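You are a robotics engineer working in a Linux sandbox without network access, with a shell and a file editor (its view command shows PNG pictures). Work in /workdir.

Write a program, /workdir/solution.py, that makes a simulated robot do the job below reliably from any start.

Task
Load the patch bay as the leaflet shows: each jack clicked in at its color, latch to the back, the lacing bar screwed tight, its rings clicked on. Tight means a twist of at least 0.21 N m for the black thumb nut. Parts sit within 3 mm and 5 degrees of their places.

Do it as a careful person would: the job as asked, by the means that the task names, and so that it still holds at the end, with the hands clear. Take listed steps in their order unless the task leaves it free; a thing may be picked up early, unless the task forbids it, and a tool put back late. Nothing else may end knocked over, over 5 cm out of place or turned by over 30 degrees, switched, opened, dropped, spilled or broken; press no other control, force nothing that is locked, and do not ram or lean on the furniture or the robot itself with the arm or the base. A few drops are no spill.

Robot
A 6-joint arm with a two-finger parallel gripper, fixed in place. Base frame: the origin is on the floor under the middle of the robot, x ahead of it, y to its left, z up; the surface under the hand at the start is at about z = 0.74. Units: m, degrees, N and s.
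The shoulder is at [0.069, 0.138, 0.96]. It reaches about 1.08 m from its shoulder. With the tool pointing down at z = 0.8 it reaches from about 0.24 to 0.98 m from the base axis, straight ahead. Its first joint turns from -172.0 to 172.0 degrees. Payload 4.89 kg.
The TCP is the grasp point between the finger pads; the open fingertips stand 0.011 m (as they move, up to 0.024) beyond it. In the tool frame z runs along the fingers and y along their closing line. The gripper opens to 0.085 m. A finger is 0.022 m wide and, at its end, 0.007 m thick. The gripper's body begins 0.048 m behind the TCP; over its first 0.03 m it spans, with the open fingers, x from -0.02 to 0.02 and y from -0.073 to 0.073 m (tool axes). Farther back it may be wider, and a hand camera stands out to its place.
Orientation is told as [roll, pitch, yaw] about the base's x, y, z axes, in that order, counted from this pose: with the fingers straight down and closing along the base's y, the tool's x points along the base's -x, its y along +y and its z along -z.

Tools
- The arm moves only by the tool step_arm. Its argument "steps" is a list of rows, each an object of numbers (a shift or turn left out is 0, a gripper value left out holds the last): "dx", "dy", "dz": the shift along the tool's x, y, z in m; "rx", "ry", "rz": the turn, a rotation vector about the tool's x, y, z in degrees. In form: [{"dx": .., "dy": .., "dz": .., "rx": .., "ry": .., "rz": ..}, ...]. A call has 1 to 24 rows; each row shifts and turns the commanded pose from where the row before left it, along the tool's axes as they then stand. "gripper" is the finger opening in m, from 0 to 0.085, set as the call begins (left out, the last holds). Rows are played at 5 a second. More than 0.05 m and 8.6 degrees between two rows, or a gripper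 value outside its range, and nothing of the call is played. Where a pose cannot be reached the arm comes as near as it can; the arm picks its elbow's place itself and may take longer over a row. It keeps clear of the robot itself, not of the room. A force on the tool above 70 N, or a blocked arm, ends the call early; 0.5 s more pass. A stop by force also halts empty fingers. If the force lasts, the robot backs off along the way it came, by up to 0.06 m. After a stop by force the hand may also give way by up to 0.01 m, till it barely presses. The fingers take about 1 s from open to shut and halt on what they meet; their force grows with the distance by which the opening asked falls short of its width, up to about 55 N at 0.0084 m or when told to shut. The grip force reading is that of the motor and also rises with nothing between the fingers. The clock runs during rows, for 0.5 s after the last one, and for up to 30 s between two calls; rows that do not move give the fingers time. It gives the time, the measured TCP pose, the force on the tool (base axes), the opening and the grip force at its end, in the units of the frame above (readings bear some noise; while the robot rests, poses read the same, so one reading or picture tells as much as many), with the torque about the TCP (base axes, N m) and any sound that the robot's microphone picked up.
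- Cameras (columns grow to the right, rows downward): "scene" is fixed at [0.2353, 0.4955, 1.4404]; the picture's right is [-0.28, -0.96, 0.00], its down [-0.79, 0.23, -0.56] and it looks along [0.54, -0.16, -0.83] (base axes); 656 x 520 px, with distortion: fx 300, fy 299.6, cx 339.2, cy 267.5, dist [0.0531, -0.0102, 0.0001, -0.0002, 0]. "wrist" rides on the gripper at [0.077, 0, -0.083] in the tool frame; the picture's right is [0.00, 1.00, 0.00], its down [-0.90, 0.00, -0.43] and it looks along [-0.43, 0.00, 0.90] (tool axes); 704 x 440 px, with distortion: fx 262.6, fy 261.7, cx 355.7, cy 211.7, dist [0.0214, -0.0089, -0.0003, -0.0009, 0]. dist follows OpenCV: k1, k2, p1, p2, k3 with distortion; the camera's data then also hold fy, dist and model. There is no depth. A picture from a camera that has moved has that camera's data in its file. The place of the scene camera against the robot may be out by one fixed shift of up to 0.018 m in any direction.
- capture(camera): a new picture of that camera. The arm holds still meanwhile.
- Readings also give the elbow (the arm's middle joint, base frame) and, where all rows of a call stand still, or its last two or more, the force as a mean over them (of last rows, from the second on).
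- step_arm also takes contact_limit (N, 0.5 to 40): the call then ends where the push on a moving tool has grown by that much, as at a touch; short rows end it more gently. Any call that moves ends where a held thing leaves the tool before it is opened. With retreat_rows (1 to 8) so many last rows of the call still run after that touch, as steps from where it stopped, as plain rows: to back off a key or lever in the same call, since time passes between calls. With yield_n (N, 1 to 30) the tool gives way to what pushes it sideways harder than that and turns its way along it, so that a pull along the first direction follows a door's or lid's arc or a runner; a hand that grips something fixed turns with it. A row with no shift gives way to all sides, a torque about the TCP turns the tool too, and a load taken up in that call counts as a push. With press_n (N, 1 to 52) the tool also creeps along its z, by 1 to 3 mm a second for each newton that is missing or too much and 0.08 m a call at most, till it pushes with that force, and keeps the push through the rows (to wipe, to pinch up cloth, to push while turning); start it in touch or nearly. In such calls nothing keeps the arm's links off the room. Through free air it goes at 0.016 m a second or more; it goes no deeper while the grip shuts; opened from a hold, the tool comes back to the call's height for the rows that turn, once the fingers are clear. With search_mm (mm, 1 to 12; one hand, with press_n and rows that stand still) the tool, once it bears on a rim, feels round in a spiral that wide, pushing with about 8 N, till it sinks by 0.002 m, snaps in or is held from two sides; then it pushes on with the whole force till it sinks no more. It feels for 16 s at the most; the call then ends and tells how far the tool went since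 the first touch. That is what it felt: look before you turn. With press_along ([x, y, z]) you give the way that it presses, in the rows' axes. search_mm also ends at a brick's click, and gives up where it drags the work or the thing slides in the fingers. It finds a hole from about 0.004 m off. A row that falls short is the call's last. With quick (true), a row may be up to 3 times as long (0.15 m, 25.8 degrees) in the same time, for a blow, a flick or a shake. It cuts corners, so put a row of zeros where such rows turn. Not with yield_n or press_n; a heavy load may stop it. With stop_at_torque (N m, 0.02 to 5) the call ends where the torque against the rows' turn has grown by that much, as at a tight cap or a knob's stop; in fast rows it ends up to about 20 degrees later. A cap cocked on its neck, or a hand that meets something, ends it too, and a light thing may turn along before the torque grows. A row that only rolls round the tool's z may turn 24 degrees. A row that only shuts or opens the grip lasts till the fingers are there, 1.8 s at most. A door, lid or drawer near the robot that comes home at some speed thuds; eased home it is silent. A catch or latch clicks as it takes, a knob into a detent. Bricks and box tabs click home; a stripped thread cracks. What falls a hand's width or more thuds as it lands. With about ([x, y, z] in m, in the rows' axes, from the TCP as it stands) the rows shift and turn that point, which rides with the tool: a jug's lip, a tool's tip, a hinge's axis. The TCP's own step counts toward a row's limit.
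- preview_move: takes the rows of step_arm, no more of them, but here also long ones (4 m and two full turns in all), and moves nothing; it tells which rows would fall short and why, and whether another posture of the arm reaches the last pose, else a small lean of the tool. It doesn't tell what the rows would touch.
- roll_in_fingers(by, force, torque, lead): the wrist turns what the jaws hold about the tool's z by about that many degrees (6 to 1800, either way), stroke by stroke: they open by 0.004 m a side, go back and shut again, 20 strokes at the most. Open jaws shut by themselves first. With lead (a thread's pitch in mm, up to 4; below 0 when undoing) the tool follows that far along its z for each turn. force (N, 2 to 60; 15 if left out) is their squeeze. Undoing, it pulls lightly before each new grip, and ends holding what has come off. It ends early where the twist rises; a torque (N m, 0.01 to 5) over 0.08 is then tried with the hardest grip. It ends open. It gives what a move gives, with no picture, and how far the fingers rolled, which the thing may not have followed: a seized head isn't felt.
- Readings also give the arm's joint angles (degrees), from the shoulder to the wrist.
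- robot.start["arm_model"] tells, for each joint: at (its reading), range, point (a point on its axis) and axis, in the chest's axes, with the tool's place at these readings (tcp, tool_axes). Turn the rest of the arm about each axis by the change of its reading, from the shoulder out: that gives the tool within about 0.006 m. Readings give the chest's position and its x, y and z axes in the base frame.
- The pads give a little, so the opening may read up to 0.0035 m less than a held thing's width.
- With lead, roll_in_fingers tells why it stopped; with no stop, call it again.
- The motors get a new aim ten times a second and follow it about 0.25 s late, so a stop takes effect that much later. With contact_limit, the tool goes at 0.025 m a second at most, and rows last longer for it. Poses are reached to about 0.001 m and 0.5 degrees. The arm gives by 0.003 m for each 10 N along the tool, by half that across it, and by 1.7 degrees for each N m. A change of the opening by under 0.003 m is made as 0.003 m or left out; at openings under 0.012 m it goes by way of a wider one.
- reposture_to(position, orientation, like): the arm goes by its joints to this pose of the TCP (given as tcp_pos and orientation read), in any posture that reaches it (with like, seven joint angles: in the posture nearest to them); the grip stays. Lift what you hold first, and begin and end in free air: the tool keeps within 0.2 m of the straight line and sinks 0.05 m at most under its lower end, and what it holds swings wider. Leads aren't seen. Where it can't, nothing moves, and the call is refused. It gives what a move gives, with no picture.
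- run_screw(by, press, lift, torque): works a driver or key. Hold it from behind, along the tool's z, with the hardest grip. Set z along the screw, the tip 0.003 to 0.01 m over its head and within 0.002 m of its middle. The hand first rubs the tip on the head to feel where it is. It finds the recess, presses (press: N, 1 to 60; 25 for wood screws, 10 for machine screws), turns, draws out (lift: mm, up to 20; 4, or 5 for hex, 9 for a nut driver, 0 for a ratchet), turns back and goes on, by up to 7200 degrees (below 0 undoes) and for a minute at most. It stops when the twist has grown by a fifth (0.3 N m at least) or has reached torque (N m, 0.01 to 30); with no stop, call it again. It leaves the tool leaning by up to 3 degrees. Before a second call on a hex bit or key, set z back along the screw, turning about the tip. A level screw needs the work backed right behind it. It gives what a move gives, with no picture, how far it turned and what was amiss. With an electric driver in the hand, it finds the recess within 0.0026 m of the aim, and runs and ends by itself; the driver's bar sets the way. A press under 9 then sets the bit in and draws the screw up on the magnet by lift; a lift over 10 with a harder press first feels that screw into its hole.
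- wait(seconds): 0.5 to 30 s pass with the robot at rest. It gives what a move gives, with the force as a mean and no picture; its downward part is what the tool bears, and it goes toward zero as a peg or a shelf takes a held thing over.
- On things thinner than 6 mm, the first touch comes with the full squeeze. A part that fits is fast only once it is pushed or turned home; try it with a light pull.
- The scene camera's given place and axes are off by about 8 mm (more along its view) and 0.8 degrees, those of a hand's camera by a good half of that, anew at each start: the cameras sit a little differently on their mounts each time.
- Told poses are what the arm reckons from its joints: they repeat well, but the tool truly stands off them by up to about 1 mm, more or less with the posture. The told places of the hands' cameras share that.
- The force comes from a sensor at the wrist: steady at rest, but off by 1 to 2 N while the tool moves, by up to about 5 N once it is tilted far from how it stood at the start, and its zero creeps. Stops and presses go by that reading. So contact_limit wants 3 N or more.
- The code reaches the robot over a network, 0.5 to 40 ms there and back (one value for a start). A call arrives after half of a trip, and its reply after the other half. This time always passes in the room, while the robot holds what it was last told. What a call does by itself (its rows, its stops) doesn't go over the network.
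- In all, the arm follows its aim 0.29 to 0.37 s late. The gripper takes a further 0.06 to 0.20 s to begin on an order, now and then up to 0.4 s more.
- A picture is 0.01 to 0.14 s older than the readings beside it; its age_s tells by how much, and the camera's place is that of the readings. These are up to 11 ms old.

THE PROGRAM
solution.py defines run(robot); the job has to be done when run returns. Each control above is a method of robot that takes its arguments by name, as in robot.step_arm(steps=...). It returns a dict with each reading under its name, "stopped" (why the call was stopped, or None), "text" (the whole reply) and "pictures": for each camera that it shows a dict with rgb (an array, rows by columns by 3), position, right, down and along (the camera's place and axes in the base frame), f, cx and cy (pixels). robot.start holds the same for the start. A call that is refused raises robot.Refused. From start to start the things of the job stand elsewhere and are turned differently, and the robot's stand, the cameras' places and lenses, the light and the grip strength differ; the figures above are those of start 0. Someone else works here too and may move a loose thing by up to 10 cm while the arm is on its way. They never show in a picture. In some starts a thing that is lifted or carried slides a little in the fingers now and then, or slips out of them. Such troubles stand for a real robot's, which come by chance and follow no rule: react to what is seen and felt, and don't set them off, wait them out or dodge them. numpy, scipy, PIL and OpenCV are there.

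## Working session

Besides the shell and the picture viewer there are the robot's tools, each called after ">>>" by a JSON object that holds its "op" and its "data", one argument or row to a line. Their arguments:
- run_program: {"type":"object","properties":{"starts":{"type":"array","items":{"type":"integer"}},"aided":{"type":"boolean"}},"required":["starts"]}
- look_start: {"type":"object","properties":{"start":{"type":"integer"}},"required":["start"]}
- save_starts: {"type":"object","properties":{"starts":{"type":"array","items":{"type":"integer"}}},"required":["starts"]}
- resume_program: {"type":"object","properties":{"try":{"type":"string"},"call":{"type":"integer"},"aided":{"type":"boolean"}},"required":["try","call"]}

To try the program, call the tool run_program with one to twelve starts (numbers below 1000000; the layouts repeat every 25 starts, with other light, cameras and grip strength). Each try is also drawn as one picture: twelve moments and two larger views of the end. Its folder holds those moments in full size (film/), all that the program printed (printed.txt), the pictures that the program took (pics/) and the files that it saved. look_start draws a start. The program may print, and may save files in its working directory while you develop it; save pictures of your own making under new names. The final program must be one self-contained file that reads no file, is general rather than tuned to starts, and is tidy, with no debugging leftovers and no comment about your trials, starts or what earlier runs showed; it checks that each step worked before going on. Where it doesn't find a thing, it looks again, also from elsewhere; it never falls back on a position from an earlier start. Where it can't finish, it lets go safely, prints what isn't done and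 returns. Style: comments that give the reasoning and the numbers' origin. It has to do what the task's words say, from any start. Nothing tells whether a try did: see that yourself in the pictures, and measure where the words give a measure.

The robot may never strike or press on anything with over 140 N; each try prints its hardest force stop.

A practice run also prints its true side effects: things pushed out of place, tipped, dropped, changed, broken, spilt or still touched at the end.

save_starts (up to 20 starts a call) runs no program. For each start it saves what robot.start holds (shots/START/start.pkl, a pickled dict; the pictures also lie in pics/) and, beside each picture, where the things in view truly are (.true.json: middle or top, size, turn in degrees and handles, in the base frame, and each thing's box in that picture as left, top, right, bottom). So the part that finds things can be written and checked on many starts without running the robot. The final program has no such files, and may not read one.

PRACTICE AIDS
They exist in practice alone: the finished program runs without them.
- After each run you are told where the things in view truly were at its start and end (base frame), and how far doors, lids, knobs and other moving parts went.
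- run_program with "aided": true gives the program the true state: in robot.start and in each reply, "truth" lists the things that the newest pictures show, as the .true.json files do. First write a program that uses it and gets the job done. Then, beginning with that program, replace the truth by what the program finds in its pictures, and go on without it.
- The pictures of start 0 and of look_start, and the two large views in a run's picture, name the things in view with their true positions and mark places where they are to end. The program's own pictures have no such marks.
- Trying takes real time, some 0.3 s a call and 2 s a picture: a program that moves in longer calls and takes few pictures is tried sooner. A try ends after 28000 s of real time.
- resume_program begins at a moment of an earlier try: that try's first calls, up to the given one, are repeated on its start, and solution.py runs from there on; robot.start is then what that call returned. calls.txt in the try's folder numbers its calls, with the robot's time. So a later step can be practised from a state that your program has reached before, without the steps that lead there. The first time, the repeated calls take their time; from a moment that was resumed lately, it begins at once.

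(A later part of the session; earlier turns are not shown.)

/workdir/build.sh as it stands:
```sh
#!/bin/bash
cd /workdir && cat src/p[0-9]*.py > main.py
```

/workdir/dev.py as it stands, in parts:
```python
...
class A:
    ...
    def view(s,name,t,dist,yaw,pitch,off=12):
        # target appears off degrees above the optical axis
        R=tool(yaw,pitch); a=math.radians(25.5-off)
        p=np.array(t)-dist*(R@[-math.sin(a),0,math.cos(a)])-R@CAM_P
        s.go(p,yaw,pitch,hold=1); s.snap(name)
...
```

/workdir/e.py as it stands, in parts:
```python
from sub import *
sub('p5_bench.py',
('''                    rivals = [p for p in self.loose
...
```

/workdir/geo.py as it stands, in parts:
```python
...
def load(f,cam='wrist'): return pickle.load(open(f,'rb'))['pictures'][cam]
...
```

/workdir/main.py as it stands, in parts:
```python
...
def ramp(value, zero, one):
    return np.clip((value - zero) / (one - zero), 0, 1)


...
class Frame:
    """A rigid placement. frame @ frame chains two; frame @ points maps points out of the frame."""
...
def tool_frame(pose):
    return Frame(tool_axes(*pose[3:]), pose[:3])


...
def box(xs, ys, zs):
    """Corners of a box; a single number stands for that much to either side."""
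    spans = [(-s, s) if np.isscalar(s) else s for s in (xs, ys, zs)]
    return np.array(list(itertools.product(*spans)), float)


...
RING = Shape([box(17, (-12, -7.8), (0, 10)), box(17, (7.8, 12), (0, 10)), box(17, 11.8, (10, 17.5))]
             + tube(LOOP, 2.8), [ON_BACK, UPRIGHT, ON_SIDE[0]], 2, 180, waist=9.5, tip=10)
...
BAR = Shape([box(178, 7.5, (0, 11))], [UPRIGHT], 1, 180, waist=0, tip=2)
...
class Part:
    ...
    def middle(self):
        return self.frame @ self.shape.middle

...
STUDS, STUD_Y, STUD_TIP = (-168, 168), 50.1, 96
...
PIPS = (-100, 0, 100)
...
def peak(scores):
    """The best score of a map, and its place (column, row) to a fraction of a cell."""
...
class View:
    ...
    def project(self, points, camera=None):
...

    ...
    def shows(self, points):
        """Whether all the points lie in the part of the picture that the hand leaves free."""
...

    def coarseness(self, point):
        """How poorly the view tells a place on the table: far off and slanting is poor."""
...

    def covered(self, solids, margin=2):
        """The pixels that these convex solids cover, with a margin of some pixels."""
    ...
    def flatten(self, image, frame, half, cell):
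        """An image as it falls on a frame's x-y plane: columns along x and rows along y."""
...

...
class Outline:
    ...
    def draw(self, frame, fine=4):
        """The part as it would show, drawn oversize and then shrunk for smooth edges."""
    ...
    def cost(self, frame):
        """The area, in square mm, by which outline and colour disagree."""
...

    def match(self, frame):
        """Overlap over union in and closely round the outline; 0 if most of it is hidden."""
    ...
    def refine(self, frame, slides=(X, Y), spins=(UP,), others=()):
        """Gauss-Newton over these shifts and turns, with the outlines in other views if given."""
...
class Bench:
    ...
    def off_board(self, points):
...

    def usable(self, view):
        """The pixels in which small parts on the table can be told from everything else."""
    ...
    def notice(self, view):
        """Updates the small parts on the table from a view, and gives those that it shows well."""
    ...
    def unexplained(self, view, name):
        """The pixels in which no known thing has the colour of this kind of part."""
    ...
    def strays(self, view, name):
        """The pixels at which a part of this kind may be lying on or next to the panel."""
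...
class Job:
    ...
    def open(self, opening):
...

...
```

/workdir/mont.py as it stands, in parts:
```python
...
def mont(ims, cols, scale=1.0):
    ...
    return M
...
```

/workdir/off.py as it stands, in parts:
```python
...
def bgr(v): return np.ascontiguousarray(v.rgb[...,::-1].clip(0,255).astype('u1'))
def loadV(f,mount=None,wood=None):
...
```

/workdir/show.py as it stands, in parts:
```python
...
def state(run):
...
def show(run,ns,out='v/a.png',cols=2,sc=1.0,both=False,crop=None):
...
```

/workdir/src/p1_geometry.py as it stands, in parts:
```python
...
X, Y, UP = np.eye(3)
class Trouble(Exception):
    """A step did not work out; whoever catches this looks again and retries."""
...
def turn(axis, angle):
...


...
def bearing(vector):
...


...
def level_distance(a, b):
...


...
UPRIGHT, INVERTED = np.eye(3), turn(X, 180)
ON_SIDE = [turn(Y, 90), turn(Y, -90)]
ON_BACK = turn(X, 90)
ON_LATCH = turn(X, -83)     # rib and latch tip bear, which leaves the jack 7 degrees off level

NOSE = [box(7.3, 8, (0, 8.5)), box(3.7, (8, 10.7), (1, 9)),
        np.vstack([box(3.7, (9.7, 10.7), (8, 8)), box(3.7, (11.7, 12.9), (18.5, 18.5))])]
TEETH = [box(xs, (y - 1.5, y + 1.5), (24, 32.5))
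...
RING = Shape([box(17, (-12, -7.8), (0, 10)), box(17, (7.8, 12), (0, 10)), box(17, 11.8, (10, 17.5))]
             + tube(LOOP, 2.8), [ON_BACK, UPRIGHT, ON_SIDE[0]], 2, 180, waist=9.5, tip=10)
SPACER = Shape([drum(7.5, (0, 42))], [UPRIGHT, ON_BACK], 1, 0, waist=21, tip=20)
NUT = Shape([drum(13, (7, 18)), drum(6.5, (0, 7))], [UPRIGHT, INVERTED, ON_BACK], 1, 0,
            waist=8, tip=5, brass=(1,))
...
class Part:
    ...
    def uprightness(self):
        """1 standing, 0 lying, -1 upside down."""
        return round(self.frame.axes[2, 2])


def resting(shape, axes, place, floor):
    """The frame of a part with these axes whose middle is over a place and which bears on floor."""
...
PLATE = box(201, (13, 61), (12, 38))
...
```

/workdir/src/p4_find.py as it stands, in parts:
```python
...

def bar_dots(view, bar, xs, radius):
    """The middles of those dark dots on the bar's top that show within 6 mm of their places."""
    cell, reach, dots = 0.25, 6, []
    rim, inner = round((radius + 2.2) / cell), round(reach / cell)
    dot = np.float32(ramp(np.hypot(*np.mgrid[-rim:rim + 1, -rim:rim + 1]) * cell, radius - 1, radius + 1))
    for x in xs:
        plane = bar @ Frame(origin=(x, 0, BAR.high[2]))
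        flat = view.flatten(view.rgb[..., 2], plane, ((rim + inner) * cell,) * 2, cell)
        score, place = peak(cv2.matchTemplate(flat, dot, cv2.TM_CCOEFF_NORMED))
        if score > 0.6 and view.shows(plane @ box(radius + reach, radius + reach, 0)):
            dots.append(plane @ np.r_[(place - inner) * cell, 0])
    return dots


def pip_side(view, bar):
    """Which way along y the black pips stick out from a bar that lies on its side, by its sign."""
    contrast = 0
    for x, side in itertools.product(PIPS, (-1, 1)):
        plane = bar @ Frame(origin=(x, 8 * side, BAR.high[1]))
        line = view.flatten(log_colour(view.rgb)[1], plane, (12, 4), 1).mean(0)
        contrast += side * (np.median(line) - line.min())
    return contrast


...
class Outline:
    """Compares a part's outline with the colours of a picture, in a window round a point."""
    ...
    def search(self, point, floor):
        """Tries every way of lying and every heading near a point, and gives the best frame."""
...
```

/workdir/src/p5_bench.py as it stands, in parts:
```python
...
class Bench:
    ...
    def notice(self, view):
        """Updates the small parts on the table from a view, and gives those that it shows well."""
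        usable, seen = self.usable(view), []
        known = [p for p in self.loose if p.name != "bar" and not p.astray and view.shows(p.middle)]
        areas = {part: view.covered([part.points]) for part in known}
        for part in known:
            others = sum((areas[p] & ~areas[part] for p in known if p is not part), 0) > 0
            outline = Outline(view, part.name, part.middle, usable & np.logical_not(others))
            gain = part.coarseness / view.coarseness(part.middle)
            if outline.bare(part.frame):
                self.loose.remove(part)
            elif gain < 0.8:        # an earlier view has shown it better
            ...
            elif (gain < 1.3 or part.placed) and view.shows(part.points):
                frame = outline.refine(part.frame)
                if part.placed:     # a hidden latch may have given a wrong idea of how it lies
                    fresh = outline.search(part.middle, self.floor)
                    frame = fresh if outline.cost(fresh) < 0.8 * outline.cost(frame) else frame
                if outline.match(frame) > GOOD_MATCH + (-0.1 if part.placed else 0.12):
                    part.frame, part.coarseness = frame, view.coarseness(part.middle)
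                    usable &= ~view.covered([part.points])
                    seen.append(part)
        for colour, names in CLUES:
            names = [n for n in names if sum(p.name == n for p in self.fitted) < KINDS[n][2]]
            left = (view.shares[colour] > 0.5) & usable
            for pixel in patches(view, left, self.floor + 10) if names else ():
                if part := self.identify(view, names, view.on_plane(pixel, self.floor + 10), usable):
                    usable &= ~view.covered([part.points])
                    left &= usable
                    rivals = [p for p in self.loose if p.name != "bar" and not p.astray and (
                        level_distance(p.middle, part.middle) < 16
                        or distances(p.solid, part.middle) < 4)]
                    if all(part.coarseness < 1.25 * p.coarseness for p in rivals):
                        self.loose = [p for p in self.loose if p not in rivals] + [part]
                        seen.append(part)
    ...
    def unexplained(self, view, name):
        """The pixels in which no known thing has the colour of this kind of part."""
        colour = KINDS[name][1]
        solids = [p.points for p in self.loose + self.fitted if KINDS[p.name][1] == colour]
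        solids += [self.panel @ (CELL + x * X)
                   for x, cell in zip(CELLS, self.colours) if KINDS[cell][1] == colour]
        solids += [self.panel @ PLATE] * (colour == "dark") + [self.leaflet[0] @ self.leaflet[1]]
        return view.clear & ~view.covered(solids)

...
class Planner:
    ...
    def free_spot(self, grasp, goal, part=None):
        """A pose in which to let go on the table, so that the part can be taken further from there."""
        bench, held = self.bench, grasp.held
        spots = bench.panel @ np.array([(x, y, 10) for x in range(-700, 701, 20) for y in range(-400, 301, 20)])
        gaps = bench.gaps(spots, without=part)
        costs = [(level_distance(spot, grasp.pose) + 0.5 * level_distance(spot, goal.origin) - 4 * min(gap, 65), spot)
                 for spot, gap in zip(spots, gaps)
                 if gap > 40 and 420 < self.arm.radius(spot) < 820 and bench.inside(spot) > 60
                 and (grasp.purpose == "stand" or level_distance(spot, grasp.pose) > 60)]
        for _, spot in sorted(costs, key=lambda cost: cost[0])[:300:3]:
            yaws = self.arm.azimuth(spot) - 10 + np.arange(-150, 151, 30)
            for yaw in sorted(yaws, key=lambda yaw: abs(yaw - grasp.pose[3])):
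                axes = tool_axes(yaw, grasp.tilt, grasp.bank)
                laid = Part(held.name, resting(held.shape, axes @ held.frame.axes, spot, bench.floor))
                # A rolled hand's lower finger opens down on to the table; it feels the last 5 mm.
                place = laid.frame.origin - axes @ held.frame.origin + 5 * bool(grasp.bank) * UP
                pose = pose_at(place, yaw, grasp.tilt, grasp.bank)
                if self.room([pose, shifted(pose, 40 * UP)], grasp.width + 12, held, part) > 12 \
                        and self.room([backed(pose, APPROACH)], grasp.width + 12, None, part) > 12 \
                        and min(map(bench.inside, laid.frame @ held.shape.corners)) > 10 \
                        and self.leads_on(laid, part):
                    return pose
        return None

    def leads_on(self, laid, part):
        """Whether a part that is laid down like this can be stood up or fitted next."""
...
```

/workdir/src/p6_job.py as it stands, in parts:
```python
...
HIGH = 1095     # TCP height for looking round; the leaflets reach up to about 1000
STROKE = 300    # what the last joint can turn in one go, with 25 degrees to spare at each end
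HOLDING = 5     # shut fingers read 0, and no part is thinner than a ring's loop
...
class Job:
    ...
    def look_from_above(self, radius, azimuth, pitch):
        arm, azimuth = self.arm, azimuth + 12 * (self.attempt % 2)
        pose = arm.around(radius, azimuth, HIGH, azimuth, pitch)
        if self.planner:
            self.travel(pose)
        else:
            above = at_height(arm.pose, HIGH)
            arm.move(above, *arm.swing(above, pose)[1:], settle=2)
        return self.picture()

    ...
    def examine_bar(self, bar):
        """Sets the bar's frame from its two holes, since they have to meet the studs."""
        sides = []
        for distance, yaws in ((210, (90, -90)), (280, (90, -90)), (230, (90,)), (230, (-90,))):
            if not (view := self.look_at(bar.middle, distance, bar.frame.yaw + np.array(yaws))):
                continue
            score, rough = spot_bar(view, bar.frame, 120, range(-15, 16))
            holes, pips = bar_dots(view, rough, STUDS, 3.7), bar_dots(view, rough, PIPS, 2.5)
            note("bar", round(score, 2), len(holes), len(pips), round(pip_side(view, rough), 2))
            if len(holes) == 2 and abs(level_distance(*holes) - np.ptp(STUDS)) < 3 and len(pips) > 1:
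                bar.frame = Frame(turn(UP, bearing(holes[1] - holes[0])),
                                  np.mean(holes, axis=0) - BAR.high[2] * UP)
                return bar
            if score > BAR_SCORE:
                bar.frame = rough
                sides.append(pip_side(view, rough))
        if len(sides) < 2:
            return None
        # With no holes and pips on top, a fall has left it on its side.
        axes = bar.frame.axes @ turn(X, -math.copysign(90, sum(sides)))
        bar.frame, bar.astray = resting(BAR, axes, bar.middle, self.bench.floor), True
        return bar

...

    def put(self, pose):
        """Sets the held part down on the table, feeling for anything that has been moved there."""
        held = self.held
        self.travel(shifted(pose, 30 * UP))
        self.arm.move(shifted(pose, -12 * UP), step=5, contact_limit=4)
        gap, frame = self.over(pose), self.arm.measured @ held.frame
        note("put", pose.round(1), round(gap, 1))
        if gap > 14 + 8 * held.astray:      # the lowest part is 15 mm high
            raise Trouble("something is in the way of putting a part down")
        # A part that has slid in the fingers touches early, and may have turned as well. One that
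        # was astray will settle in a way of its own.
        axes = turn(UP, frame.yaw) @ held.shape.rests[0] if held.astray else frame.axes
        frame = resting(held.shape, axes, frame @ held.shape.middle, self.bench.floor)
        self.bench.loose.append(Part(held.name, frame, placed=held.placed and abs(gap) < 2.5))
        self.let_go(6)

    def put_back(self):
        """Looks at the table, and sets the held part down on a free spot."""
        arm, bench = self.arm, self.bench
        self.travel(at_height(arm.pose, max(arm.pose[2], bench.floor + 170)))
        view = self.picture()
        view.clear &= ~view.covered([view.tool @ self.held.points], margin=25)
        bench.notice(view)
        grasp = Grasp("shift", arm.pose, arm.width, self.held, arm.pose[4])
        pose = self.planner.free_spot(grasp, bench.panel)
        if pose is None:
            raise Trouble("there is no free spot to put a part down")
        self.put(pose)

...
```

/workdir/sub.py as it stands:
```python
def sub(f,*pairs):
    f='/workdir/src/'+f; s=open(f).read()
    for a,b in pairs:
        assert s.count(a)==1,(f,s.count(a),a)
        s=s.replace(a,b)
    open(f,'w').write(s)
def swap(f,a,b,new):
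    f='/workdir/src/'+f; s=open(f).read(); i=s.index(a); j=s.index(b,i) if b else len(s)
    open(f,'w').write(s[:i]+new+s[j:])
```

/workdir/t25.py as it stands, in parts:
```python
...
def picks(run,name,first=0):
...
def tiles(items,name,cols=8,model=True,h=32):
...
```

```bash
cd /workdir && python - <<'E'
from t25 import *
it=sum((picks('031_start%d'%s,'nut') for s in (33,38,41)),[])
print(len(it))
tiles(it[:32],'nut',model=False,h=26)
E
```

```text
45
```

View /workdir/v/a.png

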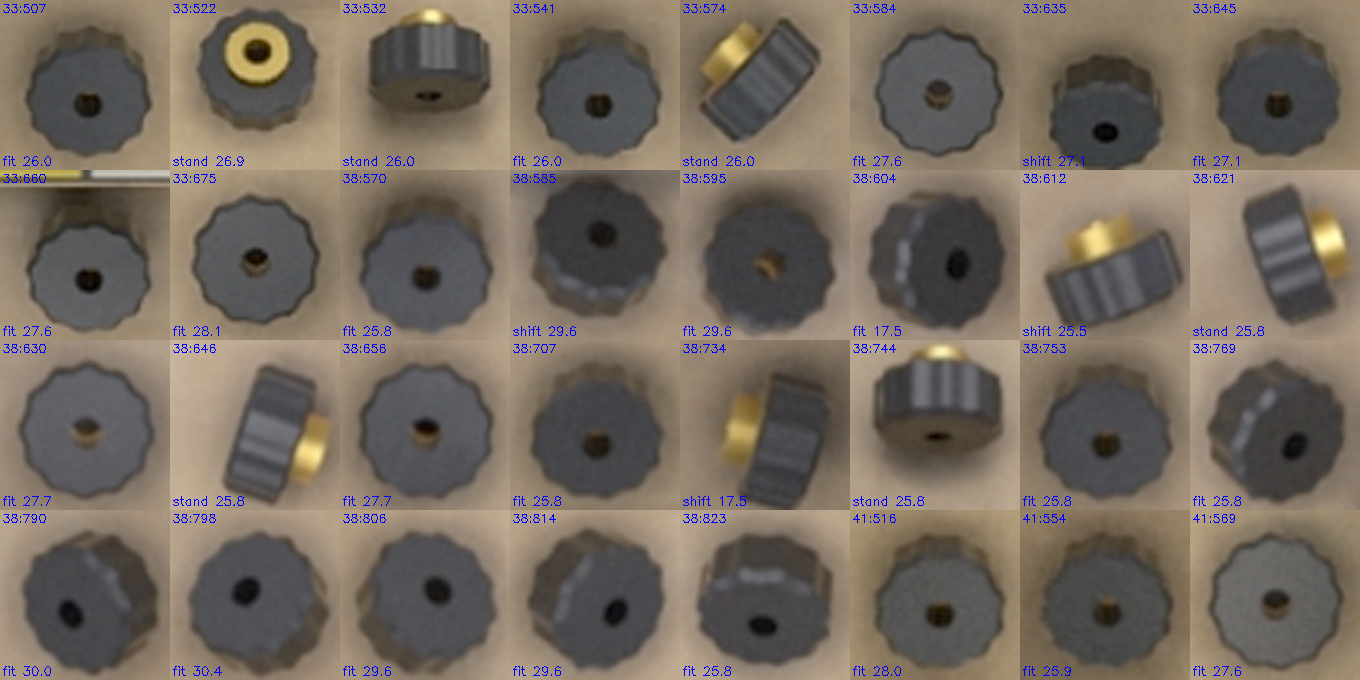

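```bash
cd /workdir && python - <<'E'
from sub import *
swap('p4_find.py','def bar_dots(','def pip_side(','''def dark_dots(view, frame, xs, height, radius):
    """The middles of those dark dots on a part's top that show within 6 mm of their places."""
    cell, reach, dots = 0.25, 6, []
    rim, inner = round((radius + 2.2) / cell), round(reach / cell)
    spans = np.hypot(*np.mgrid[-rim:rim + 1, -rim:rim + 1]) * cell
    dot = np.float32(ramp(spans, radius - 1, radius + 1))
    for x in xs:
        plane = frame @ Frame(origin=(x, 0, height))
        # Brass, which lines a nut's hole, is dark in the blue channel too.
        flat = view.flatten(view.rgb[..., 2], plane, ((rim + inner) * cell,) * 2, cell)
        score, place = peak(cv2.matchTemplate(flat, dot, cv2.TM_CCOEFF_NORMED))
        if score > 0.6 and view.shows(plane @ box(radius + reach, radius + reach, 0)):
            dots.append(plane @ np.r_[(place - inner) * cell, 0])
    return dots


''')
sub('p6_job.py',("holes, pips = bar_dots(view, rough, STUDS, 3.7), bar_dots(view, rough, PIPS, 2.5)","holes = dark_dots(view, rough, STUDS, BAR.high[2], 3.7)\n            pips = dark_dots(view, rough, PIPS, BAR.high[2], 2.5)"))
E
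./build.sh; cat > t26.py <<'E'
from t25 import *
import os
rows=[]
for run in sorted(os.listdir('runs')):
    if run[:3]<'025' or not glob.glob('runs/'+run+'/K*.pkl'): continue
    try: it=picks(run,'nut')
    except Exception as e: continue
    for r,n,pose,txt in it:
        mount,wood,bench=state('runs/'+run)[:3]
        f='runs/'+run+'/V%04d.pkl'%n
        v=loadV(f,mount,wood)
        pl=tool_frame(np.r_[pose,0][:6])@(0,0,18); pl[2]=bench.floor+9
        o=Outline(v,'nut',pl,v.clear); p=Part('nut',o.search(pl,bench.floor))
        if p.uprightness!=1: continue
        d=dark_dots(v,p.frame,(0,),18,2.7)
        off=np.linalg.norm((d[0]-p.middle)[:2]) if d else -1
        rows.append(f'{run[1:3]}_{run.split("start")[1]}:{n} {txt[-4:]} c{v.coarseness(p.middle):.2f} {off:.1f}')
print(' | '.join(rows))
E
python t26.py
```

```text
25_13:388 25.9 c0.79 0.4 | 25_13:439 27.8 c0.81 0.1 | 25_14:379 26.0 c0.76 0.2 | 25_14:430 26.7 c0.71 0.2 | 25_14:440 26.7 c0.77 0.4 | 25_16:529 26.8 c0.77 0.6 | 25_16:582 26.0 c0.76 0.1 | 25_18:396 27.9 c0.76 0.6 | 25_18:449 27.2 c0.76 0.5 | 25_19:378 27.6 c0.77 0.2 | 25_19:388 26.8 c0.83 1.0 | 25_19:440 26.0 c0.84 0.1 | 26_0:391 26.9 c0.73 0.4 | 26_0:400 26.9 c0.78 0.5 | 26_0:453 26.1 c0.79 0.3 | 26_15:533 27.5 c0.72 0.2 | 26_15:542 25.9 c0.79 0.6 | 26_15:596 28.0 c0.80 0.1 | 26_15:614 25.9 c0.79 0.2 | 26_17:430 26.0 c0.74 0.4 | 26_17:449 26.0 c0.78 0.3 | 26_17:501 27.9 c0.79 0.1 | 26_2:397 26.0 c0.77 0.4 | 26_2:448 27.9 c0.78 0.3 | 26_7:421 28.1 c0.74 0.0 | 26_7:431 28.1 c0.79 1.3 | 26_7:482 28.1 c0.80 0.2 | 26_7:500 27.1 c0.79 0.5 | 26_7:518 26.0 c0.79 0.4 | 26_7:536 26.0 c0.79 0.5 | 26_7:555 28.1 c0.79 0.2 | 26_7:573 26.0 c0.79 0.1 | 26_9:373 27.8 c0.77 0.1 | 26_9:382 28.1 c0.74 0.4 | 26_9:433 28.1 c0.77 0.4 | 26_9:451 25.9 c0.78 0.2 | 27_36:461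 26.0 c1.34 0.4 | 27_36:513 26.4 c2.64 0.9 | 27_36:513 26.0 c180711.22 -1.0 | 31_33:507 26.0 c0.80 0.2 | 31_33:541 26.0 c0.80 0.0 | 31_33:584 27.6 c0.75 0.1 | 31_33:635 27.1 c1.03 0.8 | 31_33:645 27.1 c0.81 0.2 | 31_33:660 27.6 c0.80 1.0 | 31_33:675 28.1 c0.75 0.4 | 31_34:514 27.6 c0.73 0.2 | 31_35:545 27.3 c0.79 0.2 | 31_35:630 27.9 c0.79 0.4 | 31_35:870 27.3 c8.17 -1.0 | 31_35:882 27.9 c0.75 0.6 | 31_38:570 25.8 c0.75 0.3 | 31_38:585 29.6 c0.69 2.0 | 31_38:595 29.6 c0.76 2.9 | 31_38:604 17.5 c0.70 3.9 | 31_38:630 27.7 c0.71 0.3 | 31_38:656 27.7 c0.71 0.6 | 31_38:707 25.8 c0.76 0.2 | 31_38:753 25.8 c0.76 0.2 | 31_38:769 25.8 c0.70 4.1 | 31_38:790 30.0 c0.70 4.0 | 31_38:798 30.4 c0.70 3.2 | 31_38:806 29.6 c0.70 3.0 | 31_38:814 29.6 c0.70 3.9 | 31_38:823 25.8 c0.70 4.3 | 31_39:502 26.0 c0.73 0.4 | 31_39:593 28.0 c0.70 0.4 | 31_39:604 28.0 c0.73 0.5 | 31_39:698 27.6 c0.69 0.4 | 31_41:516 28.0 c0.76 0.2 | 31_41:554 25.9 c0.76 0.5 | 31_41:569 27.6 c0.71 0.1 | 31_41:641 25.5 c0.77 0.8 | 31_41:673 25.9 c0.73 -1.0 | 31_41:702 25.9 c0.76 0.3 | 31_41:717 25.9 c0.71 3.1 | 31_41:738 29.7 c0.71 3.4 | 31_41:746 30.4 c0.71 4.1 | 31_41:754 29.7 c0.72 4.0 | 31_41:762 29.7 c0.71 3.5 | 31_41:771 26.2 c0.71 3.2
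```

```bash
cd /workdir && grep -n "fell short" -B4 runs/031_start34/log.txt | cut -c1-260 | head -24; grep -c "fell short" runs/0[23]*/log.txt | grep -v ":0"; grep -h bearings runs/02[5-7]*/log.txt runs/031*/log.txt | cut -c1-70; python -c "
import pickle;d=pickle.load(open('shots/0/start.pkl','rb'));print(d['arm_model'])"
```

```text
593-   #545 step_arm 8 {} t=1143.7 [0.3093, 0.4338, 1.0949] [0.1, -0.1, 59.9] F=[-0.1, -0.9, -1.1] w=0.0348  
594-   #547 step_arm 8 {} t=1146.4 [0.1117, 0.4968, 1.0951] [-0.2, 0.1, 84.1] F=[0.2, -0.9, -0.9] w=0.0348  
595-   #549 step_arm 8 {} t=1148.9 [-0.095, 0.475, 1.096] [0.2, 0.0, 108.1] F=[0.1, -0.5, -1.5] w=0.0348  
596-   #551 step_arm 8 {} t=1150.8 [-0.2387, 0.3976, 1.0956] [0.0, 0.0, 126.9] F=[0.5, -0.4, -0.9] w=0.0348  
597:[551] !! nut 1 of 2: the move ended early (it fell short); trying again
--
670-   #680 step_arm 8 {} t=1358.4 [0.3093, 0.4329, 1.0948] [0.2, 0.0, 60.3] F=[0.2, -1.4, -1.0] w=0.0348  
671-   #682 step_arm 8 {} t=1361.1 [0.1117, 0.4973, 1.0952] [-0.3, 0.0, 84.2] F=[0.7, -1.3, -1.2] w=0.0348  
672-   #684 step_arm 8 {} t=1363.6 [-0.0952, 0.4753, 1.095] [0.0, 0.1, 108.0] F=[0.2, -0.5, -1.0] w=0.0348  
673-   #686 step_arm 8 {} t=1365.5 [-0.2403, 0.3966, 1.0947] [0.1, 0.0, 127.1] F=[0.9, -0.3, -1.3] w=0.0348  
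674:[686] !! nut 1 of 2: the move ended early (it fell short); trying again
--
747-   #815 step_arm 8 {} t=1573.2 [0.3096, 0.4331, 1.0949] [0.0, -0.1, 60.2] F=[1.5, -0.9, -1.8] w=0.0348  
748-   #817 step_arm 8 {} t=1575.9 [0.1117, 0.4968, 1.0949] [0.1, 0.1, 84.2] F=[1.3, -1.0, -1.2] w=0.0348  
749-   #819 step_arm 8 {} t=1578.4 [-0.095, 0.4758, 1.095] [0.2, 0.1, 108.0] F=[1.1, -1.1, -1.4] w=0.0348  
750-   #821 step_arm 8 {} t=1580.2 [-0.2393, 0.3978, 1.0956] [-0.2, 0.0, 126.9] F=[1.2, -0.4, -1.5] w=0.0348  
751:[821] !! nut 1 of 2: the move ended early (it fell short); trying again
--
824-   #950 step_arm 8 {} t=1789.8 [0.3089, 0.4332, 1.095] [0.2, 0.0, 60.2] F=[0.6, -0.1, -1.1] w=0.0348  
825-   #952 step_arm 8 {} t=1792.6 [0.1115, 0.4968, 1.0945] [0.1, 0.2, 83.8] F=[1.0, 0.4, -0.9] w=0.0348  
826-   #954 step_arm 8 {} t=1795.2 [-0.0954, 0.4748, 1.0952] [0.0, 0.0, 108.1] F=[0.8, 0.8, -0.7] w=0.0348  
827-   #956 step_arm 8 {} t=1797.3 [-0.2388, 0.397, 1.0949] [-0.1, 0.0, 126.8] F=[0.6, 0.7, -1.0] w=0.0348  
828:[956] !! nut 1 of 2: the move ended early (it fell short); trying again
runs/025_start17/log.txt:1
runs/027_start37/log.txt:3
runs/028_start5/log.txt:1
runs/031_start34/log.txt:4
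[42] bearings [326.4 608.9 740.2] -44.98 [ 6.1 -6.8 -0.4] bbybcrgbycrg
[42] bearings [326.1 609.2 741.1] -44.91 [ 1.8 -0.5  4.6] bbybcrgbycrg
[40] bearings [762.6 350.1 740.4] -90.05 [-0.1 -0.9 -0.2] bbybcrgbycrg
[42] bearings [612.5 350.3 740. ] -90.04 [1.2 0.2 4.4] bbybcrgbycrg {}
[42] bearings [612.5 350.1 740.6] -90.06 [0.3 1.2 0.5] bbybcrgbycrg {}
[44] bearings [574.3 291.7 740.4] -44.87 [-0.1  0.2  5.3] bbybcrgbycrg
[44] bearings [611.9 300.7 740.7] -89.99 [  1.3  -2.4 -10.3] bbybcrgby
[42] bearings [611.6 400.5 739.5] -89.93 [-2.1  5.8 -2.4] bbybcrgbycrg
[40] bearings [762.3 349.8 740.3] -90.06 [ 2.4  2.4 -0.9] bbybcrgbycrg
[40] bearings [762.6 350.  740.6] -90.03 [-0.1 -0.7 -0.3] bbybcrgbycrg
[42] bearings [612.5 350.1 740.5] -90.06 [0.3 1.  0.7] bbybcrgbycrg {}
[42] bearings [221.9 644.5 740.1] -45.09 [ 0.9 -0.7  0.3] bbybcrgbycrg
[42] bearings [292.1 644.5 739.6] -45.18 [ 0.1  2.4 -2. ] bbybcrgbycrg
[42] bearings [255.9 608.8 740.4] -45.07 [4.3 4.3 1.1] bbybcrgbycrg {}
[42] bearings [645.2 291.6 740.6] -45.0 [ 2.1  1.2 -3.2] bbybcrgbycrg 
[44] bearings [612.  299.5 740.7] -89.96 [-4.2 -0.9 -5.3] bbybcrgbycrg
[46] bearings [661.9 250.1 741. ] -89.99 [1.3 4.9 7.5] bbybcrgbycrg {'
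[42] bearings [325.8 609.7 740.8] -44.95 [ 2.  -3.4 -0.2] bbybcrgbycrg
[42] bearings [248.2 687.1 740. ] -44.94 [-0.3 -3.6 14.5] bbybcrgbycrg
[42] bearings [712.7 349.6 740.6] -89.98 [-3.9 -4.3 -3.9] bbybcrgbycrg
[42] bearings [256.2 680.5 740.7] -45.1 [ 4.9 -1.8 -3.1] bbybcrgbycrg 
[44] bearings [291.6 645.4 740.3] -45.05 [ 1.1 -4.2 -1.2] bbybcrgbycrg
[44] bearings [712.4 348.5 740.3] -90.11 [ 1.5  1.9 -4.4] bbybcrgbycrg
[42] bearings [256.9 609.2 740.8] -45.1 [ 0.2  3.  11.2] bbybcrgbycrg 
[42] bearings [761.4 349.3 740.1] -90.04 [ 3.1  4.1 -3.5] bbybcrgbycrg
[42] bearings [327.2 610.1 739.9] -44.95 [3.8 0.9 7.3] bbybcrgbycrg {}
[42] bearings [326.5 609.4 741. ] -45.05 [-2.  -2.  12.9] bbybcrgbycrg
[42] bearings [611.8 350.2 740.3] -90.07 [0.2 3.3 4.5] bbybcrgbycrg {}
{'at': [-3.63, 5.36, 0.0, 91.55, 96.89, 89.96, -3.61], 'range': [[-170.0, 170.0], [-95.0, 112.0], [0.0, 0.0], [2.0, 164.0], [-66.0, 273.0], [-170.0, 170.0], [-175.0, 175.0]], 'point': [[0.06, 0.0, 0.0], [0.0687, 0.1377, 0.0], [0.0687, 0.1377, 0.0], [0.1001, 0.0045, 0.4231], [0.4885, -0.0202, 0.3759], [0.4965, 0.1066, 0.3759], [0.5963, 0.1003, 0.2759]], 'axis': [[0.0, 0.0, 1.0], [0.0633, 0.998, 0.0], [0.0, 0.0, 0.0], [0.0633, 0.998, 0.0], [-0.0633, -0.998, 0.0], [-0.998, 0.0633, 0.0006], [-0.0005, 0.0008, -1.0]], 'slides': [False, False, False, False, False, False, False], 'tcp': [0.5962, 0.1004, 0.1338], 'tool_axes': [[-1.0, 0.0003, 0.0005], [0.0003, 1.0, 0.0008], [-0.0005, 0.0008, -1.0]]}
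```

```bash
cd /workdir && for r in 025_start17 027_start37 028_start5; do grep -n "fell short" -B3 runs/$r/log.txt | cut -c1-230 | head -14; echo; done; python lg.py 031_start33 1500
```

```text
366-[363] pick cream shift [654.1 195.5 801.9  68.1   0. ] 49 width 5.6 [ 0.4  0.  -0.1]
367-   #364 step_arm 1 {'gripper': 0.049} t=800.1 [0.6657, 0.1913, 0.8043] [-0.5, -0.5, 68.6] F=[-1.3, 1.5, -0.2] w=0.0496  
368-   #365 step_arm 4 {} t=801.6 [0.645, 0.1986, 0.8416] [0.8, 0.5, 67.6] F=[8.9, -2.1, -11.4] w=0.0499  
369:[365] !! cream jack in port 10: the move ended early (it fell short); trying again

602-   #616 step_arm 4 {'contact_limit': 15} t=1169.6 [0.2645, 0.6709, 0.9286] [0.2, 5.2, 47.0] F=[0.2, -0.5, 0.5] w=0.0347  
603-   #617 step_arm 12 {} t=1172.7 [0.2245, 0.6613, 0.9782] [-0.1, 5.1, 116.9] F=[-0.4, 0.1, 0.9] w=0.0347  
604-   #619 step_arm 18 {} t=1176.8 [-0.2687, 0.3849, 1.0885] [0.0, 0.4, 132.9] F=[-0.1, 0.3, 0.6] w=0.0347  
605:[619] !! bar 1 of 1: the move ended early (it fell short); trying again
--
674-   #737 step_arm 4 {'contact_limit': 15} t=1345.9 [0.2635, 0.6714, 0.9292] [0.0, 4.9, 46.7] F=[0.1, -0.3, 0.1] w=0.0347  
675-   #738 step_arm 12 {} t=1349.0 [0.2244, 0.6617, 0.9779] [0.0, 4.9, 117.0] F=[0.8, 0.1, 0.5] w=0.0347  
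676-   #740 step_arm 18 {} t=1353.1 [-0.2686, 0.3842, 1.0884] [-0.1, 0.3, 132.9] F=[0.3, 0.8, 1.6] w=0.0347  
677:[740] !! bar 1 of 1: the move ended early (it fell short); trying again
--
746-   #858 step_arm 4 {'contact_limit': 15} t=1518.2 [0.2639, 0.6719, 0.9294] [0.2, 5.0, 46.8] F=[0.4, 0.3, 0.9] w=0.0347  
747-   #859 step_arm 12 {} t=1521.3 [0.2243, 0.6621, 0.9783] [-0.1, 4.9, 117.1] F=[-0.1, -0.3, 0.2] w=0.0347  
748-   #861 step_arm 18 {} t=1525.3 [-0.2677, 0.3848, 1.0884] [0.0, 0.5, 132.8] F=[0.5, -0.5, 0.5] w=0.0347  
749:[861] !! bar 1 of 1: the move ended early (it fell short); trying again

112-    return self.move(pose, step=5 if force > 4 else 2.5, contact_limit=force)
113-           ~~~~~~~~~^^^^^^^^^^^^^^^^^^^^^^^^^^^^^^^^^^^^^^^^^^^^^^^^^^^^^^^^^
114-  File "/workdir/main.py", line 410, in move
115:    raise Trouble(f"the move ended early ({stopped or 'it fell short'})")

## 031_start33 steps 18 main.Missing: it failed eight times
   [124]STEP 3 blue [130]bl.stand 22.8 [140]bl.fit 22.8 [143]FD[-56 -71 100 ] [150]S0 [155]bl.stand 22.8 [164]bl.fit 22.8
   [196]STEP 5 yellow [202]ye.stand 22.8 [211]ye.fit 22.8 [214]FD[70 11 94 ] [233]S0 [238]ye.stand 23.2 [247]ye.fit 22.8
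   [303]STEP 8 red [309]re.stand 22.8 [318]re.fit 22.8 [322]FD[-4 19 93 ] [329]S0 [335]re.shift 32.9 [346]re.stand 24.8 [356]re.fit 22.8
   [420]STEP 11 green [426]gr.stand 22.8 [435]gr.fit 22.8 [439]FD[141 10 94 ] [446]S0 [451]gr.fit 22.8
   [504]STEP 15 nut [510]nu.fit 26.0 [512]FD[-121 -14 139 ] [519]S0 [525]nu.stand 26.9 [535]nu.stand 26.0 [544]nu.fit 26.0 [546]FD[-144 18 139 ] [572]S0 [578]nu.stand 26.0 [587]nu.fit 27.6
   [633]STEP 16 nut [639]nu.shift 27.1 [648]nu.fit 27.1 [650]FD[ 73 -32 120 ] [657]S0 [663]nu.fit 27.6 [665]FD[137 -50 107 ] [673]S0 [679]nu.fit 28.1
   [726]STEP 17 ring [732]ri.stand 34.0 [743]ri.fit 23.7 [745]FD[-30 -59 133 ] [752]S0 [759]ri.fit 16.8 !!the grip is 16.8 mm wide, not 24.0 [767]S-2 [771]S0 [775]S-1 [780]S0 [784]S-1 !!the part could not be brought into the right [796]S-1 [803]S-1 [809]S-1 [814]S-2 [818]S-2 !!the part could not be brought into the right [824]S-1 [830]S-2 [835]S-1 [839]S-1 !!the part could not be brought into the right [853]S-2 [860]S-2 [864]S-1 [872]ri.shift 0 !!the fingers met something on their way [879]ri.shift 0 !!the fingers met something on their way [886]ri.shift 0 !!the fingers met something on their way main.Missing: it failed eight times
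```

```bash
cd /workdir && ls runs/031_start33/V07[4-6]* && python show.py 031_start33 752 756 -c && echo ok
```

```text
runs/031_start33/V0740.pkl
runs/031_start33/V0752.pkl
runs/031_start33/V0755.pkl
runs/031_start33/V0764.pkl
runs/031_start33/V0767.pkl
runs/031_start33/V0769.pklTraceback (most recent call last):
  File "/workdir/show.py", line 18, in <module>
    show('runs/'+sys.argv[1],[int(x) for x in a],both='-c' in sys.argv)
    ~~~~^^^^^^^^^^^^^^^^^^^^^^^^^^^^^^^^^^^^^^^^^^^^^^^^^^^^^^^^^^^^^^^
  File "/workdir/show.py", line 9, in show
    f=run+'/V%04d.pkl'%n; v=loadV(f,mount,wood); d=pickle.load(open(f,'rb')); im=bgr(v)
                            ~~~~~^^^^^^^^^^^^^^
  File "/workdir/off.py", line 17, in loadV
    p,t,w=pickle.load(open(f,'rb'))[:3]; v=View(p,t,w,mount or Frame()); v.name=f[-9:-4]
                      ~~~~^^^^^^^^
FileNotFoundError: [Errno 2] No such file or directory: 'runs/031_start33/V0756.pkl'
```

```bash
cd /workdir && python - <<'E'
from show import *
show('runs/031_start33',[752,755,764,767],cols=2)
print('ok')
E
```

```text
ok
```

View /workdir/v/a.png

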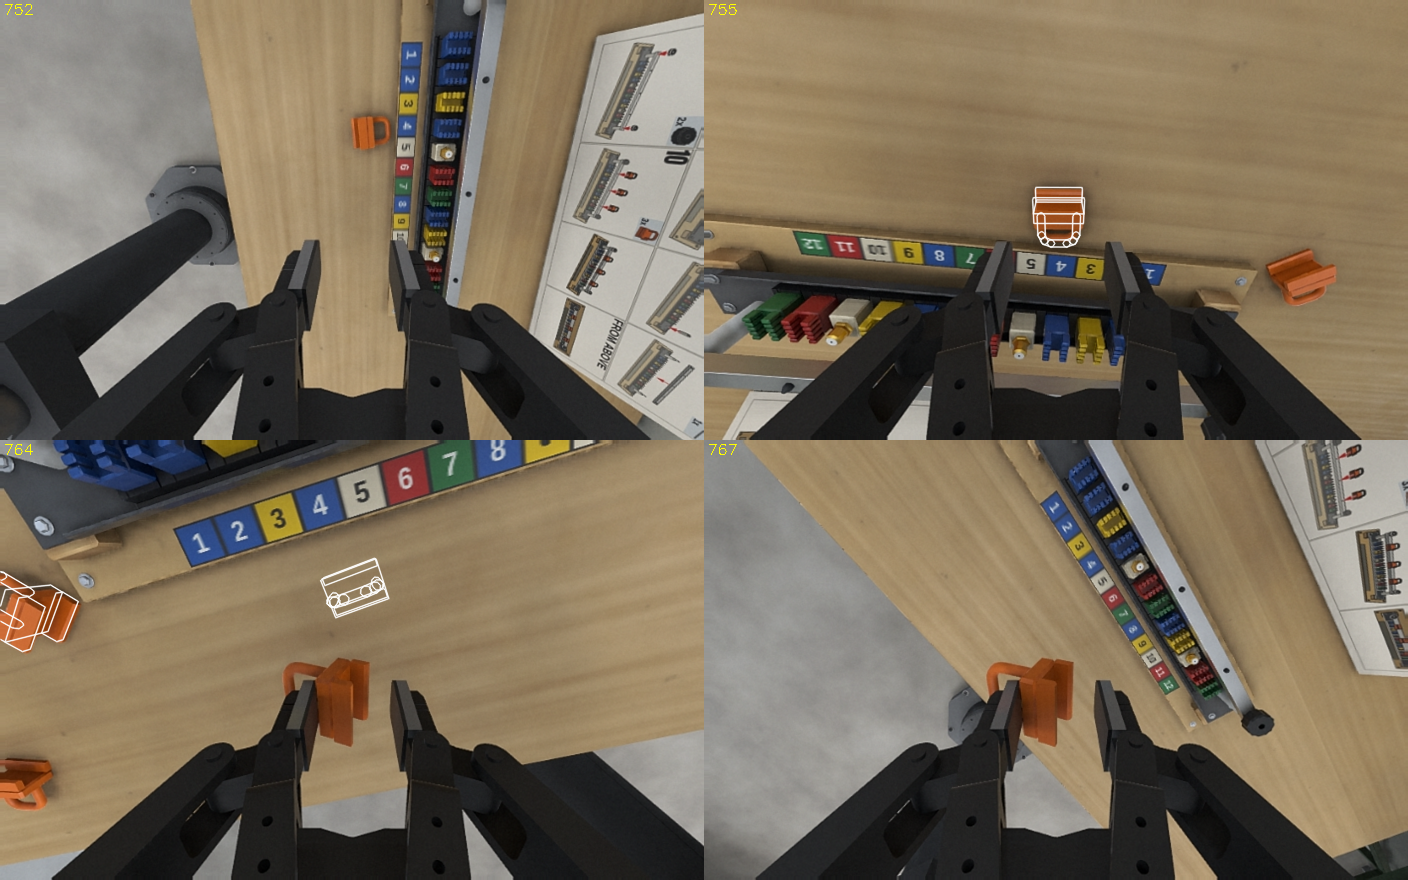

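```bash
cd /workdir && cat > t27.py <<'E'
from off import *
from show import state
run='runs/031_start33'; mount,wood,bench=state(run)[:3]
bench.fitted=pickle.load(open(run+'/V0755.pkl','rb'))[6]
f=run+'/V0755.pkl'; v=loadV(f,mount,wood); d=pickle.load(open(f,'rb')); bench.loose=d[4]
p=[q for q in d[4] if v.shows(q.middle)][-1]
for q in d[4]: print(q.name,q.middle.round(),q.coarseness,q.uprightness)
s=v.camera.origin-p.middle; print('slant',np.degrees(np.arctan2(np.hypot(*s[:2]),s[2])),v.coarseness(p.middle))
o=Outline(v,'ring',p.middle,bench.usable(v))
a=o.refine(p.frame); b=o.search(p.middle,bench.floor)
for fr in (a,b): print(fr.axes[2].round(2),o.cost(fr),o.match(fr),bench.off_board(fr@RING.points))
print([ (q.uprightness,q.middle.round()) for q in bench.notice(v)])
E
python t27.py; grep -h "the grip is" runs/02[5-9]*/log.txt runs/03*/log.txt | cut -c1-110
```

```text
ring [711. 609. 752.] 1.300952030814664 0
ring [577. 717. 752.] 0.8522295395033422 0
ring [672. 403. 752.] 1.2314690927916538 0
slant 27.776497692948343 0.829348301054251
[0. 1. 0.] 298.18290669874966 0.7464770651224845 6.2510690967664
[0. 0. 1.] 158.41093787728315 0.8301559652973874 23.30465026636864
[(1, array([664., 401., 762.]))]
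[274] !! cream jack in port 10: the grip is 22.8 mm wide, not 16.8; trying again
[230] !! cream jack in port 5: the grip is 22.9 mm wide, not 16.8; trying again
[325] !! cream jack in port 10: the grip is 0.0 mm wide, not 23.3; trying again
[338] !! cream jack in port 10: the grip is 0.0 mm wide, not 26.4; trying again
[237] !! cream jack in port 10: the grip is 23.0 mm wide, not 16.8; trying again
[48] !! blue jack in port 1: the grip is 0.0 mm wide, not 22.7; trying again
[211] !! blue jack in port 8: the grip is 16.8 mm wide, not 22.7; trying again
[221] !! cream jack in port 5: the grip is 22.9 mm wide, not 16.9; trying again
[237] !! cream jack in port 10: the grip is 0.0 mm wide, not 22.7; trying again
[461] !! green jack in port 7: the grip is 0.0 mm wide, not 22.7; trying again
[52] !! blue jack in port 1: the grip is 0.0 mm wide, not 22.7; trying again
[761] !! ring 1 of 3: the grip is 16.8 mm wide, not 24.0; trying again
[600] !! nut 1 of 2: the grip is 29.6 mm wide, not 25.7; trying again
[609] !! nut 1 of 2: the grip is 17.5 mm wide, not 25.9; trying again
[795] !! nut 2 of 2: the grip is 30.0 mm wide, not 26.0; trying again
[803] !! nut 2 of 2: the grip is 30.4 mm wide, not 25.7; trying again
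[811] !! nut 2 of 2: the grip is 29.6 mm wide, not 25.9; trying again
[819] !! nut 2 of 2: the grip is 29.6 mm wide, not 26.0; trying again
[348] !! red jack in port 11: the grip is 0.0 mm wide, not 22.7; trying again
[743] !! nut 2 of 2: the grip is 29.7 mm wide, not 26.0; trying again
[751] !! nut 2 of 2: the grip is 30.4 mm wide, not 26.0; trying again
[759] !! nut 2 of 2: the grip is 29.7 mm wide, not 26.0; trying again
[767] !! nut 2 of 2: the grip is 29.7 mm wide, not 26.0; trying again
```

```bash
cd /workdir && cat >> t27.py <<'E'
c=np.int32(v.project(p.middle))-50; ims=[]
us=bench.usable(v)
for base,fr in ((bgr(v),None),(cls(v),None),(bgr(v),a),(bgr(v),b)):
    base=base.copy(); 
    if fr is None: base[~us]//=2
    im=cv2.resize(base[c[1]:c[1]+100,c[0]:c[0]+100],None,fx=3.4,fy=3.4,interpolation=cv2.INTER_CUBIC)
    if fr is not None: draw(im,v,Part('ring',fr),(0,255,0),3.4,c)
    ims.append(im)
cv2.imwrite('v/a.png',mont(ims,4,1)); print('ok')
E
python t27.py | tail -1
```

```text
ok
```

View /workdir/v/a.png

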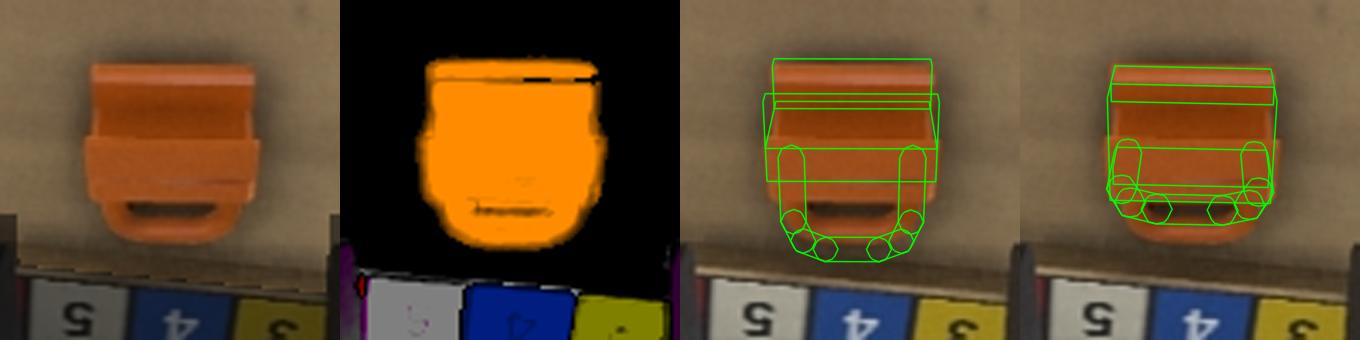

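```bash
cd /workdir && python - <<'E'
from sub import *
sub('p1_geometry.py',
("ON_LATCH = turn(X, -83)     # rib and latch tip bear, which leaves the jack 7 degrees off level\n",
 "ON_LATCH = turn(X, -83)     # rib and latch tip bear, which leaves the jack 7 degrees off level\nON_LOOP = turn(X, 111)      # a ring on its back can tip over by 21 degrees, till its loop bears\nON_RIM = turn(X, 47)        # a nut that leans on its hub and its rim\n"),
("[ON_BACK, UPRIGHT, ON_SIDE[0]], 2","[ON_BACK, UPRIGHT, ON_LOOP, ON_SIDE[0]], 2"),
('''        """1 standing, 0 lying, -1 upside down."""
        return round(self.frame.axes[2, 2])''','''        """1 standing, 0 lying or leaning by over 25 degrees, -1 upside down."""
        return int(1.1 * self.frame.axes[2, 2])'''))
sub('p4_find.py',
("def pip_side(",'''def nut_frame(outline, nut, floor):
    """Tells a standing nut from a leaning one. They look alike, but for the place of the hole."""
    frame = outline.refine(resting(NUT, UPRIGHT, nut.middle, floor))
    for hole in dark_dots(outline.view, frame, (0,), NUT.high[2], 2.7):
        if level_distance(hole, frame.origin) > 1.7:     # it is 4 mm off the middle when leaning
            axes = turn(UP, bearing(hole - frame.origin) + 90) @ ON_RIM
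            return outline.refine(resting(NUT, axes, frame.origin, floor), spins=())
    return frame


def pip_side('''))
sub('p5_bench.py',
('''                        seen.append(part)
        return seen
''','''                        seen.append(part)
        for part in seen:
            if part.name == "nut" and part.frame.axes[2, 2] > 0.5 and part.coarseness < 1.1:
                part.frame = nut_frame(Outline(view, "nut", part.middle, clear), part, self.floor)
        return seen
'''),
("        usable, seen = self.usable(view), []\n","        clear, seen = self.usable(view), []\n        usable = clear.copy()\n"),
("                        and self.leads_on(laid, part):","                        and (grasp.bank or self.leads_on(laid, part)):"),
('''        solids += [self.panel @ PLATE] * (colour == "dark") + [self.leaflet[0] @ self.leaflet[1]]
        return view.clear & ~view.covered(solids)''','''        explained = view.covered(solids + [self.leaflet[0] @ self.leaflet[1]])
        if colour == "dark":        # so is the plate, where the bar does not hide it
            bars = [part.points for part in self.fitted if part.name == "bar"]
            explained |= view.covered([self.panel @ PLATE]) & ~view.covered(bars, margin=0)
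        return view.clear & ~explained'''))
sub('p6_job.py',
("        arm, azimuth = self.arm, azimuth + 12 * (self.attempt % 2)\n","        arm, azimuth = self.arm, min(azimuth + 12 * (self.attempt % 2), LEFTMOST)\n"),
("STROKE = 300 ","LEFTMOST = 122  # further round to the left, the arm falls short of a pose at that height\nSTROKE = 300 "),
('''    def put(self, pose):
        """Sets the held part down on the table, feeling for anything that has been moved there."""''','''    def put(self, pose, wary=True):
        """Sets the held part down on the table, feeling for anything that has been moved there."""'''),
("        if gap > 14 + 8 * held.astray: ","        if wary and gap > 14 + 8 * held.astray: "),
('''            raise Trouble("there is no free spot to put a part down")
        self.put(pose)''','''            raise Trouble("there is no free spot to put a part down")
        self.put(pose, wary=False)      # an early touch now means that the part hangs low'''))
E
./build.sh; python t27.py | tail -4; python - <<'E'
import sys; sys.path.insert(0,'/workdir')
from t25 import *
for run,ns in (('031_start38',(570,585,595,604,769,790,798,806,814,823)),('031_start41',(673,717,738,746,754,762,771))):
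  mount,wood,bench=state('runs/'+run)[:3]
  for n in ns:
    f='runs/'+run+'/V%04d.pkl'%n; v=loadV(f,mount,wood); d=pickle.load(open(f,'rb')); bench.loose=d[4]; bench.fitted=d[6]
    print(n,[(p.frame.axes[:,2].round(2),round(Outline(v,'nut',p.middle,v.clear).match(p.frame),2)) for p in bench.notice(v) if p.name=='nut'])
E
python lg.py 031_start34 700 | tail -1;  grep -n "locate\|sought" runs/031_start34/log.txt | tail -5; ls runs/031_start34/V05[2-4]*
```

```text
[0. 1. 0.] 298.18290669874966 0.7464770651224845 6.2510690967664
[ 0.    0.93 -0.36] 57.9696841362534 0.8942544998752888 5.9178506387311245
[(0, array([674., 402., 750.]))]
ok
570 [(array([0., 0., 1.]), 0.91)]
585 [(array([0.7 , 0.2 , 0.68]), 0.87)]
595 [(array([0.67, 0.29, 0.68]), 0.89)]
604 [(array([0.7 , 0.22, 0.68]), 0.92)]
769 [(array([0.65, 0.33, 0.68]), 0.91)]
790 [(array([-0.07, -0.73,  0.68]), 0.92)]
798 [(array([-0.11, -0.72,  0.68]), 0.92)]
806 [(array([-0.13, -0.72,  0.68]), 0.92)]
814 [(array([-0.2 , -0.7 ,  0.68]), 0.93)]
823 [(array([-0.17, -0.71,  0.68]), 0.91)]
673 [(array([ 0.95, -0.31,  0.  ]), 0.64)]
717 [(array([-0.39,  0.62,  0.68]), 0.91)]
738 [(array([0.55, 0.48, 0.68]), 0.91)]
746 [(array([0.53, 0.51, 0.68]), 0.91)]
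754 [(array([0.47, 0.56, 0.68]), 0.92)]
762 [(array([0.46, 0.57, 0.68]), 0.92)]
771 [(array([0.5 , 0.53, 0.68]), 0.91)]
   [511]STEP 15 nut [517]nu.fit 27.6 [520]FD[-52 56 134 ] !!the move ended early (it fell short) [574]S0 [601]S0 [628]S0 [655]S0 !!the part could not be brought into the right !!the move ended early (it fell short) [709]S0 [736]S0 [763]S0 [790]S0 !!the part could not be brought into the right !!the move ended early (it fell short) [844]S0 [871]S0 [898]S0 [925]S0 !!the part could not be brought into the right !!the move ended early (it fell short) main.Missing: it failed eight times
732:[790] sought nut 0
764:[844] sought nut 0
779:[871] sought nut 0
794:[898] sought nut 0
809:[925] sought nut 0
runs/031_start34/V0527.pkl
runs/031_start34/V0529.pkl
runs/031_start34/V0532.pkl
runs/031_start34/V0534.pkl
runs/031_start34/V0536.pkl
runs/031_start34/V0538.pkl
runs/031_start34/V0540.pkl
runs/031_start34/V0542.pkl
runs/031_start34/V0544.pkl
runs/031_start34/V0546.pkl
runs/031_start34/V0548.pkl
```

```bash
cd /workdir && python - <<'E'
from show import *
run='runs/031_start34'; mount,wood,bench=state(run)[:3]; ims=[]
for n in (527,529,532):
    f=run+'/V%04d.pkl'%n; v=loadV(f,mount,wood); d=pickle.load(open(f,'rb')); bench.loose=d[4]; bench.fitted=d[6]
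    im=bgr(v); u=bench.unexplained(v,'nut'); im[~u]=im[~u]*0.6+(60,0,0)
    s=bench.strays(v,'nut'); print(n,s)
    for p in s: cv2.circle(im,tuple(int(x) for x in p),8,(0,255,0),1)
    ims.append(im)
run='runs/031_start41'; mount,wood,bench=state(run)[:3]
ims.append(bgr(loadV(run+'/V0673.pkl',mount,wood)))
cv2.imwrite('v/a.png',mont(ims,2,1)); print('ok')
E
```

```text
527 [array([359.30120482, 168.06024096])]
529 [array([233.60714286,  88.93131868])]
532 []
ok
```

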